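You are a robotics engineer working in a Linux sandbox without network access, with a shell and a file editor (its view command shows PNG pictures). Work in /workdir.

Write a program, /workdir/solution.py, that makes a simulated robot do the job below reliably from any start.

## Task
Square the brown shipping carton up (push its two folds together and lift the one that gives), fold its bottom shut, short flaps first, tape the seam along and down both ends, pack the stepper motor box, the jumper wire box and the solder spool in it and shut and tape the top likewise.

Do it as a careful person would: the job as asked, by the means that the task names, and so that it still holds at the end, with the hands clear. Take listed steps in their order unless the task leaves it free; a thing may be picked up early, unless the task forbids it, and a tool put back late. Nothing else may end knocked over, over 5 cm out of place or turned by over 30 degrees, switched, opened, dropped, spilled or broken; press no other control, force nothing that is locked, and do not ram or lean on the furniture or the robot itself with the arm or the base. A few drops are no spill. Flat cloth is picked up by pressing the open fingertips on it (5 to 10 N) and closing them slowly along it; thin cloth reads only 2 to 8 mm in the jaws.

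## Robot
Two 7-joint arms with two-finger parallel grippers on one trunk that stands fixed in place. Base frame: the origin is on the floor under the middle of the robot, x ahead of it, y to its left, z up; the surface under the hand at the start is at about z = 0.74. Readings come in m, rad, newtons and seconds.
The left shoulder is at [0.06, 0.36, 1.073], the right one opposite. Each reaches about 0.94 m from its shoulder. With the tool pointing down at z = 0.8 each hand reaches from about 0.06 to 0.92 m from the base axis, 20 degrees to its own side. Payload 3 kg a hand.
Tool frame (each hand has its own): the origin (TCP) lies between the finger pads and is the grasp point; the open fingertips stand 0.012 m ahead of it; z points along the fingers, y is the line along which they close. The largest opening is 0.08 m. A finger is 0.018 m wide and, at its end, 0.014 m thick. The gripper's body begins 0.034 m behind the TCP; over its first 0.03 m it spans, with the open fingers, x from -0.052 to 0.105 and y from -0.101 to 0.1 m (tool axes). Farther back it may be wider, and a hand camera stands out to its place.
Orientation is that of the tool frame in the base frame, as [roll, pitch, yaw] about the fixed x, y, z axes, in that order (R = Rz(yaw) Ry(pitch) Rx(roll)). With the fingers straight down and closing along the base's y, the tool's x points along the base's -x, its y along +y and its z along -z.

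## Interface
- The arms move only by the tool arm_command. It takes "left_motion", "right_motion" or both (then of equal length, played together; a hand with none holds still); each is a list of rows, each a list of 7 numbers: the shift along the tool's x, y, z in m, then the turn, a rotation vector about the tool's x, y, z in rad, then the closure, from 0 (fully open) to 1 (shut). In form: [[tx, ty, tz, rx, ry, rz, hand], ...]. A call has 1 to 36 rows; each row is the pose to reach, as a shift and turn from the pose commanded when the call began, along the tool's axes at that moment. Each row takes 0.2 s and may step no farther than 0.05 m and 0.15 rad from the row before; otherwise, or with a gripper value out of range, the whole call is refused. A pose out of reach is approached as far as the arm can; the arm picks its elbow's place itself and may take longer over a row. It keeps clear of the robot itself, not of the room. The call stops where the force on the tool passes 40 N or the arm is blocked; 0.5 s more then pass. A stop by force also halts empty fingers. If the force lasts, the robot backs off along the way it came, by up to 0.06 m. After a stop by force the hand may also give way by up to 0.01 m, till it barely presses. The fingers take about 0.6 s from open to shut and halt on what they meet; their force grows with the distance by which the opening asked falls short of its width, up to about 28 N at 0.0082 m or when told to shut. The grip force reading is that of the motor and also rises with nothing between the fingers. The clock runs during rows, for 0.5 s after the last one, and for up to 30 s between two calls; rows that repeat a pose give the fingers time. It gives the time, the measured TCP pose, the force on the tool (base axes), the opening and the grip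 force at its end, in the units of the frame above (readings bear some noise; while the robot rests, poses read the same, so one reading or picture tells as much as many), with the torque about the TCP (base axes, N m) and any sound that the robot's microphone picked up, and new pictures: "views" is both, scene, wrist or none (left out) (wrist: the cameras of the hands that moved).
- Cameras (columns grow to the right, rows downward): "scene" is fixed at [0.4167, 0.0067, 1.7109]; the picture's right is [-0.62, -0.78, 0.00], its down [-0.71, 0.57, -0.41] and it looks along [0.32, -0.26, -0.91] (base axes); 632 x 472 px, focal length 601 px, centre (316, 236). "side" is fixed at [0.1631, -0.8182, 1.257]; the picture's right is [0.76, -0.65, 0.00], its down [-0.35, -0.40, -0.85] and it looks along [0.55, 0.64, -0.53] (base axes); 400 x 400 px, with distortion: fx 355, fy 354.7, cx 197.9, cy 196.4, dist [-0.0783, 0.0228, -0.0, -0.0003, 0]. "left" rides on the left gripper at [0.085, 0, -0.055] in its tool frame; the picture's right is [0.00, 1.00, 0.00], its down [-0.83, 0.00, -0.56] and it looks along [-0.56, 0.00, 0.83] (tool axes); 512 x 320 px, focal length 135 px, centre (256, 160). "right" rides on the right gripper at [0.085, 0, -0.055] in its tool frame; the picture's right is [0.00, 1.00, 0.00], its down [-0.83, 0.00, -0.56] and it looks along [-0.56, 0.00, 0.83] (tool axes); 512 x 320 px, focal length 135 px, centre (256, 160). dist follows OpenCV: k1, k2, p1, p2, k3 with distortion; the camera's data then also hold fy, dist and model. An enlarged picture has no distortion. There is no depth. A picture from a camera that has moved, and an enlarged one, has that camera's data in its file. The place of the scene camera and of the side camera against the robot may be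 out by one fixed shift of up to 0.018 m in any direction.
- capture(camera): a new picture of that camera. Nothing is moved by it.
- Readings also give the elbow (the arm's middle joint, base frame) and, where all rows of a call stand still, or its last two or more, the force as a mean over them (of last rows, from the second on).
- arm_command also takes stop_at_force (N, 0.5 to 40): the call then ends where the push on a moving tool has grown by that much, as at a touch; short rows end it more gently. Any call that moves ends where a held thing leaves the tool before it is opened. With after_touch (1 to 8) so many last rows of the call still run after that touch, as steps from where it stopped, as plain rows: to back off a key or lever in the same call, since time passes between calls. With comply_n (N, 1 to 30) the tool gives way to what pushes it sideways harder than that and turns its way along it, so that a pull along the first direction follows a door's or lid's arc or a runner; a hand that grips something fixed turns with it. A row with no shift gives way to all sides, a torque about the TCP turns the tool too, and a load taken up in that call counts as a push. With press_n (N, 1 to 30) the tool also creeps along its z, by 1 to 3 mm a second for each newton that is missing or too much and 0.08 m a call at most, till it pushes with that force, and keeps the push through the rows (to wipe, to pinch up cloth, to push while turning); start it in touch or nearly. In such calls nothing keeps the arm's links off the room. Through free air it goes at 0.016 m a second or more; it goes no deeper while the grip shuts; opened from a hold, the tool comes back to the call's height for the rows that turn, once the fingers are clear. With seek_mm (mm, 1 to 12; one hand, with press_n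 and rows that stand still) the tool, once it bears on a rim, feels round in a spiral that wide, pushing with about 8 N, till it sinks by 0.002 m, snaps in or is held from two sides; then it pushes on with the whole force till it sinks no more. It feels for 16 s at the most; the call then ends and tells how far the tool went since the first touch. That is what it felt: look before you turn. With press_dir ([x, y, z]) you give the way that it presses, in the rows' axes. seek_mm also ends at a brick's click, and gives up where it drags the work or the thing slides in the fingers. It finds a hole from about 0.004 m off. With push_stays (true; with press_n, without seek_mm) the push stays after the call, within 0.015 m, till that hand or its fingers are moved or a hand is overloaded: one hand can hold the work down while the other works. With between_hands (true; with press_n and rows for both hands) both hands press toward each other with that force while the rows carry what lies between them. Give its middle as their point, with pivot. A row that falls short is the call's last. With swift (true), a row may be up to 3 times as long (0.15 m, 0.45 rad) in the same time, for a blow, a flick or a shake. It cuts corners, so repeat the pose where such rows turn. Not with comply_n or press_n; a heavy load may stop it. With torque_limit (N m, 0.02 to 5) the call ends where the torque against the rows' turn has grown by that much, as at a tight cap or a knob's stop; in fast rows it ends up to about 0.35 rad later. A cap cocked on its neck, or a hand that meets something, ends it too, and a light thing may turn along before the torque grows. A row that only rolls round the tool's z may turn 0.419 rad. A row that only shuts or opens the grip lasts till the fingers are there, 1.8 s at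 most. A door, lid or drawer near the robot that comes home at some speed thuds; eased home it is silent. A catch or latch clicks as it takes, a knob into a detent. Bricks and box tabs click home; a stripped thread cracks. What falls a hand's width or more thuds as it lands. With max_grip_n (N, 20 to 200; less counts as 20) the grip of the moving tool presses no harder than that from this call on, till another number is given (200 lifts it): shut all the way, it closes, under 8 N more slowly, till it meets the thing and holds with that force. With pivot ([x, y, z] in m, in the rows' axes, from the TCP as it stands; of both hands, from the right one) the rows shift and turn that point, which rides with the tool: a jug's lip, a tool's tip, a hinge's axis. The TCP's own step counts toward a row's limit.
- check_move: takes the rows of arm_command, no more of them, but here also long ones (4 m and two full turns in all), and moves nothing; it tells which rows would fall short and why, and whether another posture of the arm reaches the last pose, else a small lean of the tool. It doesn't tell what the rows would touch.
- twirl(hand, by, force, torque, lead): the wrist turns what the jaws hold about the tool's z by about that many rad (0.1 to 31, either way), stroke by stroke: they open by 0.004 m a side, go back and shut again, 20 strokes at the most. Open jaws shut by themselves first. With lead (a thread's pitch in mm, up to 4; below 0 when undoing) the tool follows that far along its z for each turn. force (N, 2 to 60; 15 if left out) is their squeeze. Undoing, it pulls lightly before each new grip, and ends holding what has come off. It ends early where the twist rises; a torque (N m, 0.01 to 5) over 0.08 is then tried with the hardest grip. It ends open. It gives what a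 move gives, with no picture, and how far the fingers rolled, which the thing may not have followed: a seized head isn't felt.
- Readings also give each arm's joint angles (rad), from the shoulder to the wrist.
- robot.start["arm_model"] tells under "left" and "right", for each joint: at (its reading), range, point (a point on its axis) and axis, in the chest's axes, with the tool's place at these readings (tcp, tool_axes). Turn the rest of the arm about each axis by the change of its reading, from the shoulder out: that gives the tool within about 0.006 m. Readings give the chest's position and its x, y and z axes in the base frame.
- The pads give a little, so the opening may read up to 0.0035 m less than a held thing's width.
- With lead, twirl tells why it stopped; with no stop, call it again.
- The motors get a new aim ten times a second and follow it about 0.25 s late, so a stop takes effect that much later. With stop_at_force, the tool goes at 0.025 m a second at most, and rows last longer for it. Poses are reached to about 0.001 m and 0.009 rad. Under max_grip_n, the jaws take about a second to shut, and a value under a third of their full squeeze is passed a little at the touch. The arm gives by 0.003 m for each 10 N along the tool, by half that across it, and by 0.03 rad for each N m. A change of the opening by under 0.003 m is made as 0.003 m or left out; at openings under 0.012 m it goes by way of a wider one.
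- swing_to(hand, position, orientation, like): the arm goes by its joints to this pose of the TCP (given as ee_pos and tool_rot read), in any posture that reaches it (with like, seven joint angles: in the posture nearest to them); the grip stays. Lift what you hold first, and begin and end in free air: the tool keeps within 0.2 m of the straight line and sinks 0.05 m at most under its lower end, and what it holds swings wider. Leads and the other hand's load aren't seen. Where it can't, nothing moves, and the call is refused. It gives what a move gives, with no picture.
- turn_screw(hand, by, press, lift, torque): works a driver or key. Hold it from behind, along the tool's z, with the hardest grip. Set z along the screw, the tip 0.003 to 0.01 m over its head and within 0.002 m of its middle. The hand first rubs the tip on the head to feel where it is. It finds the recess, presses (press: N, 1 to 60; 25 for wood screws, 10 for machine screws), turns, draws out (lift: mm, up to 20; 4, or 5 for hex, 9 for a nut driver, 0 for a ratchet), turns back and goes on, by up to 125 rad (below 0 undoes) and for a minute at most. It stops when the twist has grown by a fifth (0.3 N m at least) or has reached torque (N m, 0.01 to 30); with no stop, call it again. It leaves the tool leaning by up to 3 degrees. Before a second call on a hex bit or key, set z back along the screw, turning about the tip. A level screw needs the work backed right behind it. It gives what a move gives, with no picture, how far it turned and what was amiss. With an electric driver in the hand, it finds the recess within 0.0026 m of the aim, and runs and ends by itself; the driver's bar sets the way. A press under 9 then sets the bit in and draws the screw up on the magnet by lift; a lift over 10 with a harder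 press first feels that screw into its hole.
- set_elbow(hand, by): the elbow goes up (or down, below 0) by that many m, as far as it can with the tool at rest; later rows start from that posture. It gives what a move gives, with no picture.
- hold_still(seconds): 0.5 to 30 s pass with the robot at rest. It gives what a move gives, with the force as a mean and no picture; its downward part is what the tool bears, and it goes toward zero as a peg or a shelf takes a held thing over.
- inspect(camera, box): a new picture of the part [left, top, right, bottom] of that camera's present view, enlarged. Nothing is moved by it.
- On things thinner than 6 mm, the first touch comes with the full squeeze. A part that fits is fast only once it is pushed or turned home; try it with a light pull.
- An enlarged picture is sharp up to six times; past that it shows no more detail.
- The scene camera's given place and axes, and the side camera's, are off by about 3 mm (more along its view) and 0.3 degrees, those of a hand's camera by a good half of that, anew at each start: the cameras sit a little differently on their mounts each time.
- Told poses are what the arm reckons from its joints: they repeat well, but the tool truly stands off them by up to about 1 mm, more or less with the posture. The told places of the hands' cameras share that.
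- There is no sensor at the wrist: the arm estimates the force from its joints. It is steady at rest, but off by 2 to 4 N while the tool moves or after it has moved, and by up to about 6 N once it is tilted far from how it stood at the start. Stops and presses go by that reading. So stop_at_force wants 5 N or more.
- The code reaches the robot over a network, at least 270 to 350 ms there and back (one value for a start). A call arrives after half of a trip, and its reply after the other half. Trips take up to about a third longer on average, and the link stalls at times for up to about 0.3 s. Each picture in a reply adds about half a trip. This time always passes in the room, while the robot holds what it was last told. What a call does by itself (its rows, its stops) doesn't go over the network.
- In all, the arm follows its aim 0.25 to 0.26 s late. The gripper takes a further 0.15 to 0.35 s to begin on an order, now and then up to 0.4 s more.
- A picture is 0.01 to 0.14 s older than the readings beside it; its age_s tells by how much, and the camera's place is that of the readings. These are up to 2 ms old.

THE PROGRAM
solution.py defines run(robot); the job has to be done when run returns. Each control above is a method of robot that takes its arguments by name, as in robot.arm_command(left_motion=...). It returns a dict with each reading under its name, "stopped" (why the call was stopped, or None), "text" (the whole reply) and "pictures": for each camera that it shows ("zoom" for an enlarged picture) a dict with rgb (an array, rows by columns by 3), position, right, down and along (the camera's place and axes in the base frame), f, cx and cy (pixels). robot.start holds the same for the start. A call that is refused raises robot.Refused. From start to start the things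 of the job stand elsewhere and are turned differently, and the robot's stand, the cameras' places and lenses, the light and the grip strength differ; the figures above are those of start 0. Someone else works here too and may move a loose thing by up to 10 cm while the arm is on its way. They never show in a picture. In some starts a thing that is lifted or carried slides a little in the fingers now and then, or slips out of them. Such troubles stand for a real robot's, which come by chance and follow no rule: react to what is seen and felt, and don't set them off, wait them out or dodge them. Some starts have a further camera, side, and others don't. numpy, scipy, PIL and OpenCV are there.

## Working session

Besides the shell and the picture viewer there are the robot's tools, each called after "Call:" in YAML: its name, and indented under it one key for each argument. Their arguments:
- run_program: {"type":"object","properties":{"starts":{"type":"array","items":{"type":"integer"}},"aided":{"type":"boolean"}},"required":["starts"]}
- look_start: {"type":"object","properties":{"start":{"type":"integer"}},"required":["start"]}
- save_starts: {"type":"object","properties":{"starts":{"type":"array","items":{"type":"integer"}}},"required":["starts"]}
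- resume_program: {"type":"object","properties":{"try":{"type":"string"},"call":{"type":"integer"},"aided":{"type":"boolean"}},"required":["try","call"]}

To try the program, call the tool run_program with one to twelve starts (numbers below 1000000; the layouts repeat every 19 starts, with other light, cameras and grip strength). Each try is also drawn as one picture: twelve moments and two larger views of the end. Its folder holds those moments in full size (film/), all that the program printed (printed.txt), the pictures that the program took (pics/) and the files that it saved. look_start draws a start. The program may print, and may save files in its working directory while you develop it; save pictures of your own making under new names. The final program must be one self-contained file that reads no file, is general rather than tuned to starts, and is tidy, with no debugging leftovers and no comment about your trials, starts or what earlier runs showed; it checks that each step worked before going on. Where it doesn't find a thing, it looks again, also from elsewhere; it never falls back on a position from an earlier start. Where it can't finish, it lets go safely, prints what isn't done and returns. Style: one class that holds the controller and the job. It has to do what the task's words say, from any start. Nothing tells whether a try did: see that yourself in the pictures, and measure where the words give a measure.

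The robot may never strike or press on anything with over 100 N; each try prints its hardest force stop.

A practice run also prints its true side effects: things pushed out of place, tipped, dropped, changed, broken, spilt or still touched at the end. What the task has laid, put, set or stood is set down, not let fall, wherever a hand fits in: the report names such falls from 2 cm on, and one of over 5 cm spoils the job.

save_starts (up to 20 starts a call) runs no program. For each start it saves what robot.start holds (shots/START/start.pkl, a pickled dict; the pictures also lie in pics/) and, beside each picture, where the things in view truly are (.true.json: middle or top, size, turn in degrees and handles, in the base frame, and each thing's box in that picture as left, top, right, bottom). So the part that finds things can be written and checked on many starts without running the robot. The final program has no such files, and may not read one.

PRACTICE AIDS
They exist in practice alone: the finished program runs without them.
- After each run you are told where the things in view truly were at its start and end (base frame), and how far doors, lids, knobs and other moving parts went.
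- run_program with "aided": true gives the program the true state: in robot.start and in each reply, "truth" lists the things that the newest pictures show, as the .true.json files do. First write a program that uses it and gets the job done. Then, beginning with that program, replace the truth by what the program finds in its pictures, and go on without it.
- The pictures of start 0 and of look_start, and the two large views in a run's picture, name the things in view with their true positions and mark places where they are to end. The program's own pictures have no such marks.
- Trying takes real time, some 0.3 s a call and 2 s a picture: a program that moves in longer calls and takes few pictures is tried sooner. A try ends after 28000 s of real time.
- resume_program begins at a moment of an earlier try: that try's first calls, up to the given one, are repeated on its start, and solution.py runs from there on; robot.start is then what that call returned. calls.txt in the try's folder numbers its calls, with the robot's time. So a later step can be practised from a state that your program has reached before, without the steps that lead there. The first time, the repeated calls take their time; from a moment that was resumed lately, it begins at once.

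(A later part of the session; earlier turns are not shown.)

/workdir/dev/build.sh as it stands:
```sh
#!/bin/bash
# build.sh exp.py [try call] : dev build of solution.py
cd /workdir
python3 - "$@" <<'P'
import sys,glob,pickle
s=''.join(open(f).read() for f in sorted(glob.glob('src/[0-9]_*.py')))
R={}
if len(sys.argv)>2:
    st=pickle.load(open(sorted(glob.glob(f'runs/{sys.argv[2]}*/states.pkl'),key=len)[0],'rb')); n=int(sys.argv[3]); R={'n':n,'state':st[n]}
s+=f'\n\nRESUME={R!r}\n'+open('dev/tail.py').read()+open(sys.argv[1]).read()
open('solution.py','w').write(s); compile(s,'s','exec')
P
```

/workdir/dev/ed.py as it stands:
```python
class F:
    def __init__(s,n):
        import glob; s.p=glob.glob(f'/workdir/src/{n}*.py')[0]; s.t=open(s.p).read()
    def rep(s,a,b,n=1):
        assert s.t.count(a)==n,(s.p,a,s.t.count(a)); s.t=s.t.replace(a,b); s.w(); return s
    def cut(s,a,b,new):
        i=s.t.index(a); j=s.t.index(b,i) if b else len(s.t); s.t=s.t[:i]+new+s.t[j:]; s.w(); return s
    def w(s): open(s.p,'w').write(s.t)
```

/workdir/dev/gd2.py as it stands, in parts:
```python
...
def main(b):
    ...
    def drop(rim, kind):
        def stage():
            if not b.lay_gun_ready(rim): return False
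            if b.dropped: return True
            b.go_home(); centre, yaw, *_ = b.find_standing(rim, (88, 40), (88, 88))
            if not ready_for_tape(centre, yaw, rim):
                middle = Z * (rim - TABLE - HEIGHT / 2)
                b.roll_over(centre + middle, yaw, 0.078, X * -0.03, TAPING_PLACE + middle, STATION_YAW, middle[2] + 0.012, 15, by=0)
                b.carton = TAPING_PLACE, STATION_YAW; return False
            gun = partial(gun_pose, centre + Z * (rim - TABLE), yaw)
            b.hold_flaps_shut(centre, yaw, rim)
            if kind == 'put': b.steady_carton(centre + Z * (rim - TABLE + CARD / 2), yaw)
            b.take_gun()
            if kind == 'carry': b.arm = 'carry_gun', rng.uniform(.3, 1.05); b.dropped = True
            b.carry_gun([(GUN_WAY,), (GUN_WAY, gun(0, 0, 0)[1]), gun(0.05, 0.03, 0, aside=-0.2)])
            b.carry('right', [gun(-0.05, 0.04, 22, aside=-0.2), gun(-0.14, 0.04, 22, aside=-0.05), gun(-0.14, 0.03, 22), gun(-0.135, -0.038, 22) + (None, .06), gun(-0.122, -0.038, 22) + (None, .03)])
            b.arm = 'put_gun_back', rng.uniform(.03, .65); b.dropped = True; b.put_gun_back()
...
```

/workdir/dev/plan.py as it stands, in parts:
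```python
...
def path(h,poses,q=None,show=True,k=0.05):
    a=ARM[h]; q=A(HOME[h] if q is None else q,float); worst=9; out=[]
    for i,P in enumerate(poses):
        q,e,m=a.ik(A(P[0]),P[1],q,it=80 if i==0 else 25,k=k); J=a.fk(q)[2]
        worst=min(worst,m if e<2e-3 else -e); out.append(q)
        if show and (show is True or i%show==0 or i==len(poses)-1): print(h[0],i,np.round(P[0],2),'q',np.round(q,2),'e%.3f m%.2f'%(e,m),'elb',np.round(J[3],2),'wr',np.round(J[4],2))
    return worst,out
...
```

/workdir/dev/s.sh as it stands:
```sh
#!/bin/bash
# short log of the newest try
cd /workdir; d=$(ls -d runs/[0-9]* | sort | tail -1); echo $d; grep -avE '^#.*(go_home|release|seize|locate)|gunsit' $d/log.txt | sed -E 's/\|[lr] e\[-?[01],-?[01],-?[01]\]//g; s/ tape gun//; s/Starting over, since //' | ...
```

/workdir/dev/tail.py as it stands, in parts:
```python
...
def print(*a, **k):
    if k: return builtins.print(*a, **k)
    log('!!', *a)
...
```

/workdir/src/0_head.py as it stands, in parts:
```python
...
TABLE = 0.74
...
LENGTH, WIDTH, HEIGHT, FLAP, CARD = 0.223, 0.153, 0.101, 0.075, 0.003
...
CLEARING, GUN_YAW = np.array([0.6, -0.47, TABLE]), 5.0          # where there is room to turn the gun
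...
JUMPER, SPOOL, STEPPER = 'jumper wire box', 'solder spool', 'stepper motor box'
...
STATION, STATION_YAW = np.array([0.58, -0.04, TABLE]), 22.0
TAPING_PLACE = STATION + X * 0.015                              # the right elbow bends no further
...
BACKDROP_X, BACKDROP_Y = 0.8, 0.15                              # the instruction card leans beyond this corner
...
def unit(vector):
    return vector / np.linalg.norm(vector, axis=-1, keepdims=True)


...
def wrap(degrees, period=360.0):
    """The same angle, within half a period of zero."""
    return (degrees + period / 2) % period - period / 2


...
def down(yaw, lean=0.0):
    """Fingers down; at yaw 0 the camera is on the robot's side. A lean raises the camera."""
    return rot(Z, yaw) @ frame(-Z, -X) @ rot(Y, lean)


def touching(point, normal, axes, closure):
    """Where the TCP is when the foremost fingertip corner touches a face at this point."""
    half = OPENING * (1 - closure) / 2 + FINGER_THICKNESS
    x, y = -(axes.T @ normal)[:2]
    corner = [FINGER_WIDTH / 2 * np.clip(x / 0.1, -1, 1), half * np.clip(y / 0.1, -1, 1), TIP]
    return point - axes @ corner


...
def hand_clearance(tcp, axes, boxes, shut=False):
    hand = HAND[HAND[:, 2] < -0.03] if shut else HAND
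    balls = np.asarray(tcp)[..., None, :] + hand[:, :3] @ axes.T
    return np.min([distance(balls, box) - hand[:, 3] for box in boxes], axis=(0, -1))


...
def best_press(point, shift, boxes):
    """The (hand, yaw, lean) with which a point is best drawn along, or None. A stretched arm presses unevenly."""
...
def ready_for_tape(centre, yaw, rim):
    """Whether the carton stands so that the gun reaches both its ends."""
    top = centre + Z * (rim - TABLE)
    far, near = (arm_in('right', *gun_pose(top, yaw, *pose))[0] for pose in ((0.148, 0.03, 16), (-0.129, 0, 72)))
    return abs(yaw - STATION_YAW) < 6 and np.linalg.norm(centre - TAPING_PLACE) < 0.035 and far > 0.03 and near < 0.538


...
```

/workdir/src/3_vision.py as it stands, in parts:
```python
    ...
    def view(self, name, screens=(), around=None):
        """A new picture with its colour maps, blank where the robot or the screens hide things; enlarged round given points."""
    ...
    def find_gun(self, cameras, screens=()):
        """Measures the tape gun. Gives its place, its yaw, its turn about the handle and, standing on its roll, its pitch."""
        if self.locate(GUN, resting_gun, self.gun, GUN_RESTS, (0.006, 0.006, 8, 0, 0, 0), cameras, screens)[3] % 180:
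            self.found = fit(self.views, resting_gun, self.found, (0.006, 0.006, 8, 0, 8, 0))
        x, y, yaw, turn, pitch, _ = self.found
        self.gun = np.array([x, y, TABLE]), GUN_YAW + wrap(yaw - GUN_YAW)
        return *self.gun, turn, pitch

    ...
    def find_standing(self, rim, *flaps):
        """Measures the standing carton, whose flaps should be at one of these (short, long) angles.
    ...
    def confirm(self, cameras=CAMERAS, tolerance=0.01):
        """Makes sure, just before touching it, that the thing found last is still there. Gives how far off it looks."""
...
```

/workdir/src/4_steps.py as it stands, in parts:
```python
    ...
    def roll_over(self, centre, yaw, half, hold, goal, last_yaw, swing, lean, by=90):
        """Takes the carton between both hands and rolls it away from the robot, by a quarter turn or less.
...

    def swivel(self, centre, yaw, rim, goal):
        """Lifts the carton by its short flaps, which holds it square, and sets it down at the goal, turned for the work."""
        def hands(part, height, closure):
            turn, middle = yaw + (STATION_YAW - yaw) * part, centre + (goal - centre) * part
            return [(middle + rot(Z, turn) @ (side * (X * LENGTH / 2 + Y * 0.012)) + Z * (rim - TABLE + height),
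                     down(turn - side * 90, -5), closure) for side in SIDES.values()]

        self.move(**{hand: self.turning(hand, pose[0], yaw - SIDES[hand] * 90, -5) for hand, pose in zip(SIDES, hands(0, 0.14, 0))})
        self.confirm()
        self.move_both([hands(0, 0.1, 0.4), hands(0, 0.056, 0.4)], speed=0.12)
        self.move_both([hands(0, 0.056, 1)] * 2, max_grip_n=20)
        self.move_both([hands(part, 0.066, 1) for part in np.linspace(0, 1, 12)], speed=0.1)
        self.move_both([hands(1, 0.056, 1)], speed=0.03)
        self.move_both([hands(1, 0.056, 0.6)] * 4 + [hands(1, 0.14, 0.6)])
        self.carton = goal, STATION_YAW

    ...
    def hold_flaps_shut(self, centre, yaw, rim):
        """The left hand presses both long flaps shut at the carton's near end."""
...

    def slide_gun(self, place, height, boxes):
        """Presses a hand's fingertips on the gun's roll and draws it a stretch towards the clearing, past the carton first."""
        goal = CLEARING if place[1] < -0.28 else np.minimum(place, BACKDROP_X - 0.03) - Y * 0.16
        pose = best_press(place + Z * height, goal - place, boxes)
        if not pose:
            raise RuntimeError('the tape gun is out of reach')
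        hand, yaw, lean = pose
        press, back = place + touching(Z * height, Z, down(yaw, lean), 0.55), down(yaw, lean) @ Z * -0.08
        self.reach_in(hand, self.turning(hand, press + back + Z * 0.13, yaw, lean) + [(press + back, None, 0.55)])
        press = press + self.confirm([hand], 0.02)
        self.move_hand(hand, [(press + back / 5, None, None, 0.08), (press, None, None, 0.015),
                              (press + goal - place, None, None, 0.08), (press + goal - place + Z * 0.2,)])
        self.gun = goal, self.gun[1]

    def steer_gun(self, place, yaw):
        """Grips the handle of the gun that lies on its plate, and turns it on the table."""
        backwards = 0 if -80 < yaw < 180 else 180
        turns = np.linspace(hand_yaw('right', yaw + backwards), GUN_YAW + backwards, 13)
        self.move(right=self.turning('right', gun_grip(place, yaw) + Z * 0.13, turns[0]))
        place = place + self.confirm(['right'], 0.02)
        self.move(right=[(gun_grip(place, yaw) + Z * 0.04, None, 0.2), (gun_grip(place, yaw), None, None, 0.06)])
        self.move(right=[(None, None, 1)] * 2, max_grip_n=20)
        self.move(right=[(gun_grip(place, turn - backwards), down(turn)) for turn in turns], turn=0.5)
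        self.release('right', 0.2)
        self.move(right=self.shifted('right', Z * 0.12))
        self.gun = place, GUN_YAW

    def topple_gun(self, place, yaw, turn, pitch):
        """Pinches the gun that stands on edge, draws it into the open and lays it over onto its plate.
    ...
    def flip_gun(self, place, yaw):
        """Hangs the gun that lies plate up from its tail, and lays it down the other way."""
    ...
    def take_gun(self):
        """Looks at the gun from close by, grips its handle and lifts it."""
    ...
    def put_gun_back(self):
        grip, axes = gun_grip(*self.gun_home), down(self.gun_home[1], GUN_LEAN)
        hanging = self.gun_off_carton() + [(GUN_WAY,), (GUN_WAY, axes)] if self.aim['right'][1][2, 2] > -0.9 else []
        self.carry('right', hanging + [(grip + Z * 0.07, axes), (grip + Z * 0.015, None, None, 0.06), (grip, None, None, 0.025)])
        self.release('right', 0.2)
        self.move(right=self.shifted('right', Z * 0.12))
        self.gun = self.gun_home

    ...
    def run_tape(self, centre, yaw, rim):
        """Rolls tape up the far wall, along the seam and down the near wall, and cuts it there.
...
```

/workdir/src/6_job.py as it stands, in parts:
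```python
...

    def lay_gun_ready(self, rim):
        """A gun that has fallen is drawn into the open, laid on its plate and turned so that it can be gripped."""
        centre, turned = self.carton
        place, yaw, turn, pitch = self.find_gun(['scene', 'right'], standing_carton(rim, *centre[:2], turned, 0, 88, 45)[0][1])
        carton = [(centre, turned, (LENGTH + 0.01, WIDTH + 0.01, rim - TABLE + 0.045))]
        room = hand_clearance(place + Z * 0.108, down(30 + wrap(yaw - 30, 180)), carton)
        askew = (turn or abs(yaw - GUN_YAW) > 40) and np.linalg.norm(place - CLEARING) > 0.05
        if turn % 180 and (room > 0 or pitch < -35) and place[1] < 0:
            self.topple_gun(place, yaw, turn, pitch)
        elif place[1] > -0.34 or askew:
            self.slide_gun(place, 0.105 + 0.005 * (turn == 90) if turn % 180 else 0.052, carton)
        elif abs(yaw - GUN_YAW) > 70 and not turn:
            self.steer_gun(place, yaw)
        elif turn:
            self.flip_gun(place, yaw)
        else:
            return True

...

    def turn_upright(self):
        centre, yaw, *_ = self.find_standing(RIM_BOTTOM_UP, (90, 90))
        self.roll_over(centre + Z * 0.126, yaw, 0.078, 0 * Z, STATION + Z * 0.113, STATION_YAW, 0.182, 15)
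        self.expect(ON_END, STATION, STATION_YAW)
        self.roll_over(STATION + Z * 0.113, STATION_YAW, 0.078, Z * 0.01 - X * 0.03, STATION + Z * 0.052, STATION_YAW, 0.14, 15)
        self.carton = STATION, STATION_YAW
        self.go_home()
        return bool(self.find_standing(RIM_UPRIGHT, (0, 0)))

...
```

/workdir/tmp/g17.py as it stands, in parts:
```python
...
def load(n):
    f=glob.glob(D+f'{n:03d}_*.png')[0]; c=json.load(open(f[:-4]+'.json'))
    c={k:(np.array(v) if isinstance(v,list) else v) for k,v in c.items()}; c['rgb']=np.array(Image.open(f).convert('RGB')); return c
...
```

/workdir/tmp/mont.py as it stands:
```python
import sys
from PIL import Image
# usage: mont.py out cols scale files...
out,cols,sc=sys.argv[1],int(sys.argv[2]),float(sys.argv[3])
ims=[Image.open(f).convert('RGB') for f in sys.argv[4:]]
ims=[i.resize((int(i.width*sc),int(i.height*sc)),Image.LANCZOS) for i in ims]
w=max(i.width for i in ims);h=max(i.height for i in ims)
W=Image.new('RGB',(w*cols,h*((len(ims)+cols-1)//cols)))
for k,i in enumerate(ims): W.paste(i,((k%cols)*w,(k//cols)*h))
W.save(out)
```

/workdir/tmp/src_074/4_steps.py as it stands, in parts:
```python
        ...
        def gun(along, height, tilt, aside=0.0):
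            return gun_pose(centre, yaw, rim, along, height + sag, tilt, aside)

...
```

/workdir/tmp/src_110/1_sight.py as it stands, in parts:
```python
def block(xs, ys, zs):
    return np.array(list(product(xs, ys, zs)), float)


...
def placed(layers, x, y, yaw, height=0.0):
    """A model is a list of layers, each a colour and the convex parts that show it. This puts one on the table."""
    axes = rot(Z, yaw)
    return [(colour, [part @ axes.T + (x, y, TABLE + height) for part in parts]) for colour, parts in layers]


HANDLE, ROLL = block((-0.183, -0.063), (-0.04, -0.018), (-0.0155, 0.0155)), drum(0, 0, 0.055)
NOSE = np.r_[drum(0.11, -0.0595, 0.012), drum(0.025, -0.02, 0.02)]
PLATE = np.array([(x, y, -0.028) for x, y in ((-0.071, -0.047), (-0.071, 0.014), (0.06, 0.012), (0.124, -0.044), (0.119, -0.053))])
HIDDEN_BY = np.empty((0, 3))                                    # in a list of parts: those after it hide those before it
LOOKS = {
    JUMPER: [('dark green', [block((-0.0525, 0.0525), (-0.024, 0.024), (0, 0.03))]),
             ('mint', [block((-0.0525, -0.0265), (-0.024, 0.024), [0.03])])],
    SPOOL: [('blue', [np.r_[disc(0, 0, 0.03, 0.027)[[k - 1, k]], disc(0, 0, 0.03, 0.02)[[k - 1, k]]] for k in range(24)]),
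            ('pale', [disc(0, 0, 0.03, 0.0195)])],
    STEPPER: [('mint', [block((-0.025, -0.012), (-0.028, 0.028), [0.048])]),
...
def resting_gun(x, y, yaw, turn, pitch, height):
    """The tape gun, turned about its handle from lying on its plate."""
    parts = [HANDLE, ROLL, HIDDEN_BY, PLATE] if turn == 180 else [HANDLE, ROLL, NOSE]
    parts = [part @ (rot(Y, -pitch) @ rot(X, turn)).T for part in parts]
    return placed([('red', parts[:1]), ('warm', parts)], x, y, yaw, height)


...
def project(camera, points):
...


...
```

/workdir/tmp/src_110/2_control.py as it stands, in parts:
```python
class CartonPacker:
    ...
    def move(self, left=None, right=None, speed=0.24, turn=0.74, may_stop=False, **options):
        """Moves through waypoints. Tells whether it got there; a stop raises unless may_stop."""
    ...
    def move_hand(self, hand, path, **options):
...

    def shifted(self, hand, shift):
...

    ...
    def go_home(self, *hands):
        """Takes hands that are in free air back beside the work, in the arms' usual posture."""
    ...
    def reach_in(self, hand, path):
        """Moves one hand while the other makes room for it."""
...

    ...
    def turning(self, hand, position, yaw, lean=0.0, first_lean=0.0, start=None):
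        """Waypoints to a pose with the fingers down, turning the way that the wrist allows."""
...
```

```bash
cd /workdir; dev/s.sh
```

```text
runs/116_start13
#672 t1244 back_off  F[-1,0,-1]  F[0,1,2]
   m674 meas sr q0 (1.122,-0.807,-86,0,0,0) d383
   s676 scene q81 (0.815,0.052,242,0,0,0)
   s677 right q69 (0.819,0.063,241,0,0,0)
   m679 meas sr q81 (0.816,0.051,243,0,0,0) d1
#680 t1258 reach_in  F[-2,0,-1]  F[0,0,1]
   m681 conf l q84 (0.810,0.052,243,0,0,0) d6 err(-4,-3,0.1)
#682 t1265 slide_gun  F[-1,0,-1]
   m687 meas sr q75 (0.802,-0.052,-111,0,0,0) d66
#688 t1284 reach_in  F[-1,0,-2]  F[-1,0,-1]
   m689 conf r q86 (0.798,-0.049,-111,0,0,0) d5 err(-3,-3,-0.5)
#690 t1290 slide_gun  F[0,0,-1]
   m695 meas sr q77 (0.783,-0.205,-116,0,0,0) d15
#696 t1307 reach_in  F[-1,0,-1]  F[0,0,0]
   m697 conf r q76 (0.782,-0.203,-116,0,0,0) d3 err(-0,-4,-0.4)
#698 t1314 slide_gun  F[0,0,0]
   m703 meas sr q83 (0.770,-0.361,-116,0,0,0) d5 err(1,-6,-0.0)
#704 t1326 reach_in  F[-2,0,-2]  F[-2,0,0]
   m705 conf r q77 (0.769,-0.357,-116,0,0,0) d3 err(0,-2,-0.0)
#706 t1334 slide_gun  F[-1,0,-1]
   m711 meas sr q83 (0.602,-0.468,-116,0,0,0) d3 err(-2,-8,-0.3)
#712 t1343 steer_gun  F[-2,0,1]
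   m713 conf r q86 (0.602,-0.464,-116,0,0,0) d4 err(-3,-4,-0.3)
#714 t1345 steer_gun  F[-2,-1,1]
#715 t1349 steer_gun  F[-3,0,2] gap21.9
#716 t1354 steer_gun  F[-2,0,-1] gap21.9
#718 t1358 steer_gun  F[0,0,-1]
   m722 meas sr q82 (0.604,-0.470,4,0,0,0) d6 err(5,-4,-1.2)
== RECOVERED
```

```bash
cd /workdir; python3 tmp/mont.py tmp/m.png 2 1 runs/115_start6/m246.jpg runs/115_start6/m248.jpg
```

```text
(no output)
```

View /workdir/tmp/m.png

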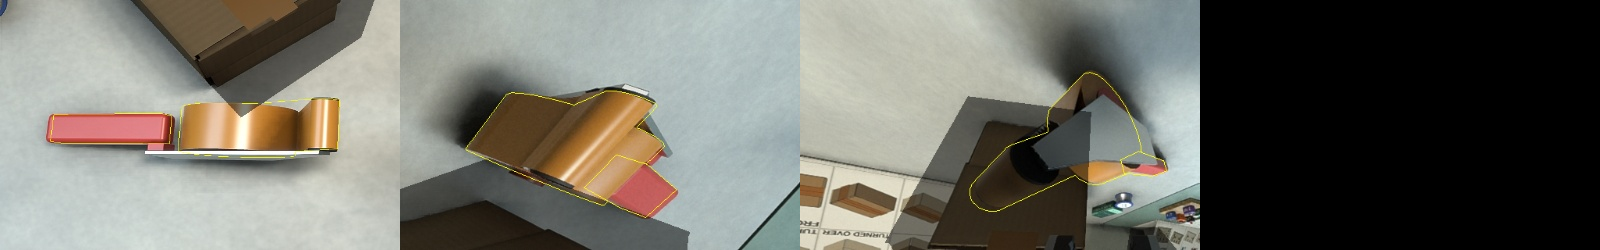

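```bash
cd /workdir; python3 - <<'E'
import sys; sys.path.insert(0,'dev')
from ed import F
v=F('1')
v.rep("# in a list of parts: those after it hide those before it","# in a list of parts: the faces after it hide the rest")
v.rep("block((-0.012, 0.025), (-0.028, 0.028), [0.048])]),","block((-0.012, 0.025), (0.028, -0.028), [0.048])]),")
v.rep("parts = [HANDLE, ROLL, HIDDEN_BY, PLATE] if turn == 180 else [HANDLE, ROLL, NOSE]","parts = [HANDLE, ROLL] + [NOSE] * int(turn != 180) + [HIDDEN_BY, PLATE]")
v.rep("""        if len(part):
            corners = np.clip(project(view, part) - 0.5, -9000, 9000) * 16
            cv2.fillConvexPoly(mask, cv2.convexHull(corners.astype(np.int32)), shade, shift=4)
        else:
            shade = 0
""","""        if not len(part):
            shade = 0
        elif shade or np.linalg.det(part[:3] - view['position']) < 0:       # a face hides only with its outer side
            corners = np.clip(project(view, part) - 0.5, -9000, 9000) * 16
            cv2.fillConvexPoly(mask, cv2.convexHull(corners.astype(np.int32)), shade, shift=4)
""")
E
python3 - <<'E'
import glob
exec(''.join(open(f).read() for f in sorted(glob.glob('/workdir/src/[0-9]_*.py'))))
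cam=np.array([.4,0,1.3])
for t in (0,180): print(t,np.linalg.det(resting_gun(.6,-.4,10,t,0,.029)[1][1][-1][:3]-cam))
print(np.linalg.det(placed(LOOKS[STEPPER],.6,.1,30)[1][1][-1][:3]-cam))
E
dev/build.sh dev/gd2.py 114_start6 238
```

```text
0 0.004466968999999994
180 -0.004019472999999995
-0.0010608639999999977
```

Call:
resume_program:
  try: "114_start6"
  call: 238
  aided: true

```text
start 6: the program ran to its end; ended at 480 s after 52 calls; force stops 1, the hardest at 40 N; side effects: none; picture: runs/117_start6/film.png
truly, at the start (base frame, m): brown shipping carton middle [0.522, -0.162, 0.742], turned -131.0 degrees; stepper motor box middle [0.53, 0.087, 0.764], turned 152.0 degrees; brown shipping carton inside top [0.489, -0.133, 0.818], turned -131.0 degrees; jumper wire box middle [0.748, -0.119, 0.755], turned 67.0 degrees; solder spool middle [0.74, 0.112, 0.755], turned -98.0 degrees; brown shipping carton back top flap middle [0.49, -0.334, 0.751], turned to 0.0 degrees (shut 90.0, open 0.0); brown shipping carton back wall middle [0.423, -0.275, 0.751], turned to 178.0 degrees (shut 90.0, open 0.0); brown shipping carton front top flap middle [0.589, -0.221, 0.742], turned to 0.0 degrees (shut 90.0, open 0.0); brown shipping carton left top flap middle [0.609, -0.192, 0.748], turned to 0.0 degrees (shut 90.0, open 0.0); brown shipping carton back bottom flap middle [0.356, -0.216, 0.751], turned to 0.0 degrees (shut 90.0, open 0.0); brown shipping carton left wall middle [0.545, -0.136, 0.748], turned to 2.0 degrees (shut 90.0, open 0.0); brown shipping carton right bottom flap middle [0.336, -0.245, 0.744], turned to -0.0 degrees (shut 90.0, open 0.0); red tape gun middle [0.642, -0.498, 0.769], turned 10.0 degrees; purple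 resistor block middle [0.612, 0.418, 0.765], turned -90.0 degrees; brown shipping carton front bottom flap middle [0.455, -0.104, 0.742], turned to 0.0 degrees (shut 90.0, open 0.0); blue resistor block middle [0.682, 0.418, 0.765], turned -90.0 degrees
truly, at the end (base frame, m): brown shipping carton middle [0.611, 0.05, 0.866], turned -160.0 degrees; stepper motor box middle [0.76, 0.082, 0.764], turned 149.0 degrees; brown shipping carton inside top [0.638, -0.022, 0.911], turned -160.0 degrees; jumper wire box middle [0.78, 0.209, 0.755], turned 75.0 degrees; solder spool middle [0.68, 0.21, 0.755], turned 37.0 degrees; brown shipping carton front bottom flap middle [0.625, 0.014, 0.917], turned to 90.4 degrees (shut 90.0, open 0.0); brown shipping carton right bottom flap middle [0.566, -0.05, 0.909], turned to 96.7 degrees (shut 90.0, open 0.0); brown shipping carton right wall middle [0.53, -0.062, 0.866], turned to 87.4 degrees (shut 90.0, open 0.0); brown shipping carton back bottom flap middle [0.645, -0.061, 0.917], turned to 90.4 degrees (shut 90.0, open 0.0); brown shipping carton back wall middle [0.658, -0.097, 0.866], turned to 92.6 degrees (shut 90.0, open 0.0); purple resistor block middle [0.612, 0.418, 0.765], turned -90.0 degrees; brown shipping carton left bottom flap middle [0.704, 0.003, 0.911], turned to 93.9 degrees (shut 90.0, open 0.0); red tape gun middle [0.455, -0.002, 0.789], turned -87.0 degrees; brown shipping carton front top flap middle [0.612, 0.049, 0.778], turned to 1.3 degrees (shut 90.0, open 0.0); brown shipping carton right top flap middle [0.53, -0.062, 0.782], turned to -0.1 degrees (shut 90.0, open 0.0); transistor block middle [0.612, 0.47, 0.766], turned -90.0 degrees
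truly, parts that move: brown shipping carton back top flap turns from 90 (shut) to 0 (open) degrees: 0 at the start, 0 to 0.6 on the way, 0.6 at the end; brown shipping carton back wall turns from 90 (shut) to 0 (open) degrees: 178 at the start, 92.6 to 178 on the way, 92.6 at the end; brown shipping carton front top flap turns from 90 (shut) to 0 (open) degrees: 0 at the start, 0 to 1.3 on the way, 1.3 at the end; brown shipping carton left top flap turns from 90 (shut) to 0 (open) degrees: 0 at the start, 0 to 0 on the way, 0 at the end; brown shipping carton back bottom flap turns from 90 (shut) to 0 (open) degrees: 0 at the start, 0 to 90.4 on the way, 90.4 at the end; brown shipping carton left wall turns from 90 (shut) to 0 (open) degrees: 2 at the start, 2 to 87.4 on the way, 87.4 at the end; brown shipping carton right bottom flap turns from 90 (shut) to 0 (open) degrees: -0 at the start, -0 to 96.7 on the way, 96.7 at the end; brown shipping carton front bottom flap turns from 90 (shut) to 0 (open) degrees: 0 at the start, 0 to 90.4 on the way, 90.4 at the end
```

```bash
cd /workdir; dev/s.sh 36
```

```text
runs/117_start6
#239 t395 back_off  F[0,0,-1]  F[0,-2,-2]
   m241 meas sr q0 (1.314,-1.082,-24,90,6,0) d879 err(868,-1090,86.0) tilt90 dz17
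   s243 scene q88 (0.444,-0.000,250,270,23,0) err(-1,-3,0.2) tilt90 dz17
   s244 right q74 (0.446,0.002,250,270,23,0) err(1,-1,-0.2) tilt90 dz17
   m246 meas sr q83 (0.445,0.001,250,270,23,0) d1 err(-0,-2,0.2) tilt90 dz17
#247 t406 reach_in  F[0,0,0]  F[-1,-1,-1]
   m248 conf l q44 (0.447,-0.000,250,270,22,0) d3 err(2,-3,0.2) tilt90 dz17
#249 t412 slide_gun  F[-1,2,0]
   m254 meas sr q82 (0.454,-0.047,-103,270,23,0) d112 err(1,-3,0.5) tilt90 dz17
#255 t428 reach_in  F[-1,0,0]  F[-1,0,0]
   m256 conf l q63 (0.456,-0.046,-103,270,22,0) d3 err(3,-2,0.7) tilt90 dz17
!! a move was cut short (stopped in row 15 (left hand): the force on the tool passed its limit at 40 N (the readings are from afte
#257 t432 slide_gun  F[-4,2,2] stopped in row 15 (left hand): the force on the tool passed its limit at 40 N (the readings are fro
#258 t435 back_off  F[-2,1,-1]  F[0,0,0]
   m263 meas sr q81 (0.460,-0.036,-86,270,23,0) d12 err(4,-1,1.3) tilt90 dz17
!! the is out of reach.
#264 t448 back_off  F[-1,1,0]  F[0,-2,0]
   m266 meas sr q81 (0.460,-0.036,-86,270,23,0) d0 err(4,-1,1.4) tilt90 dz17
!! the is out of reach.
#267 t452 back_off  F[-1,1,0]  F[0,-2,0]
   m269 meas sr q81 (0.460,-0.037,-86,270,23,0) d0 err(4,-1,1.3) tilt90 dz17
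!! the is out of reach.
#270 t457 back_off  F[-1,1,0]  F[0,-3,0]
   m272 meas sr q81 (0.460,-0.036,-86,270,23,0) d0 err(4,-1,1.3) tilt90 dz17
!! the is out of reach.
#273 t461 back_off  F[-1,1,0]  F[0,-3,0]
   m275 meas sr q81 (0.460,-0.037,-86,270,23,0) d0 err(4,-1,1.2) tilt90 dz17
!! the is out of reach.
#276 t465 back_off  F[-1,1,0]  F[0,-2,0]
   m278 meas sr q81 (0.460,-0.037,-86,270,23,0) d0 err(4,-1,1.2) tilt90 dz17
!! the is out of reach.
#279 t469 back_off  F[-1,1,0]  F[0,-3,0]
   m281 meas sr q81 (0.460,-0.037,-86,270,23,0) d0 err(4,-2,1.3) tilt90 dz17
!! the is out of reach.
#282 t472 back_off  F[-1,1,0]  F[0,-3,0]
   m284 meas sr q81 (0.460,-0.037,-86,270,23,0) d0 err(4,-1,1.2) tilt90 dz17
```

```bash
cd /workdir; python3 - <<'E'
import sys; sys.path.insert(0,'dev')
from ed import F
s=F('4')
s.cut('    def slide_gun','    def steer_gun','''    def slide_gun(self, place, goal, hand, yaw, lean):
        """Presses a hand's fingertips on the side of the gun's roll and draws it to the goal."""
        press, back = place + touching(Z * 0.052, Z, down(yaw, lean), 0.55), down(yaw, lean) @ Z * -0.08
        self.reach_in(hand, self.turning(hand, press + back + Z * 0.13, yaw, lean) + [(press + back, None, 0.55)])
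        press = press + self.confirm([hand], 0.02)
        self.move_hand(hand, [(press + back / 5, None, None, 0.08), (press, None, None, 0.015),
                              (press + goal - place, None, None, 0.08), (press + goal - place + Z * 0.2,)])
        self.gun = goal, self.gun[1]

''')
s.rep('''    def swivel(self''','''    def shift_carton(self, rim, goal):
        """Lifts the carton, whose flaps are folded, by its sides and sets it down at the goal, turned for the work."""
        (centre, yaw), middle = self.carton, Z * (rim - TABLE - HEIGHT / 2)
        self.roll_over(centre + middle, yaw, 0.078, X * -0.03, goal + middle, STATION_YAW, middle[2] + 0.012, 15, by=0)
        self.carton = goal, STATION_YAW

    def swivel(self''')
j=F('6')
j.cut("    def lay_gun_ready","    def turn_upright",'''    def find_folded(self, rim):
        return self.find_standing(rim, (88, 40), (88, 88))

    def lay_gun_ready(self, rim):
        """A gun that has fallen is drawn into the open, laid on its plate and turned so that it can be gripped."""
        centre, turned, *_ = self.find_folded(rim)
        carton = [(centre, turned, (LENGTH + 0.01, WIDTH + 0.01, rim - TABLE + 0.02))]
        place, yaw, turn, pitch = self.find_gun(['scene', 'right'], self.sought(*self.found)[0][1])
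        if not turn and place[1] < -0.34 and abs(yaw - GUN_YAW) < 45:
            return True
        if turn % 180:
            if pitch < -35 or hand_clearance(place + Z * 0.108, down(30 + wrap(yaw - 30, 180)), carton) > -0.01:
                return self.topple_gun(place, yaw, turn, pitch)
        elif np.linalg.norm(place - CLEARING) < 0.05:
            return self.flip_gun(place, yaw) if turn else self.steer_gun(place, yaw)
        else:
            goal = CLEARING if place[1] < -0.28 else np.minimum(place, BACKDROP_X - 0.03) - Y * 0.16
            if pose := best_press(place + Z * 0.052, goal - place, carton):
                return self.slide_gun(place, goal, *pose)
        if np.linalg.norm(centre - TAPING_PLACE) > 0.07:
            raise RuntimeError('the tape gun is out of reach')
        self.go_home()
        self.shift_carton(rim, self.find_folded(rim)[0] + unit(centre - place) * 0.05)

    def tape_seam(self, rim):
        if not self.lay_gun_ready(rim):
            return False
        if self.taped == rim:
            shift, turn = (np.linalg.norm(now - first) for now, first in zip(self.gun, self.gun_home))
            if shift > 0.025 or turn > 15:
                self.take_gun()
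                return self.put_gun_back()
        self.go_home()
        centre, yaw, _, _, long = self.find_folded(rim)
        if long > 75 and self.taped == rim:
            return True
        if not ready_for_tape(centre, yaw, rim):
            return self.shift_carton(rim, TAPING_PLACE)
        self.hold_flaps_shut(centre, yaw, rim)
        self.take_gun()
        self.run_tape(centre, yaw, rim)
        self.put_gun_back()
        self.move(left=self.shifted('left', Z * 0.1))

''')
E
grep -n "def flip_gun" -A12 src/4_steps.py | grep -n first; python3 - <<'E'
import glob,json
ys=[]
for f in glob.glob('/workdir/shots/*/pics/*scene*.true.json')+glob.glob('/workdir/shots/*/pics/*right*.true.json'):
    d=json.load(open(f)); d=d if isinstance(d,list) else d.get('things',d.get('truth'))
    for t in d:
        if 'tape gun' in t['name']: ys.append((round(t['centre'][0],2),round(t['centre'][1],2),t['yaw']))
print(sorted(set(ys)))
E
```

```text
4:244-        first = 30 + wrap(yaw - 30, 180)
5:245-        self.move(right=self.turning('right', tail + Z * 0.2, first))
10:250-        self.lay_hanging_gun(-round(cos(yaw - first)))
[(0.56, -0.58, 18.0), (0.59, -0.45, 11.0), (0.61, -0.69, 24.0), (0.61, -0.65, -11.0), (0.64, -0.64, 27.0), (0.64, -0.58, 12.0), (0.64, -0.5, 10.0), (0.66, -0.67, 10.0), (0.66, -0.67, 20.0), (0.66, -0.56, -13.0), (0.66, -0.56, -12.0), (0.67, -0.66, 34.0), (0.69, -0.58, 2.0), (0.7, -0.57, 12.0), (0.71, -0.51, 8.0), (0.74, -0.51, 13.0)]
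```

```bash
cd /workdir; python3 - <<'E'
t=open('dev/gd2.py').read()
i=t.index("            if not ready_for_tape"); j=t.index("            gun = partial")
t=t[:i]+"            if not ready_for_tape(centre, yaw, rim): return b.shift_carton(rim, TAPING_PLACE)\n"+t[j:]
open('dev/gd2.py','w').write(t)
E
dev/build.sh dev/gd2.py
```

```text
(no output)
```

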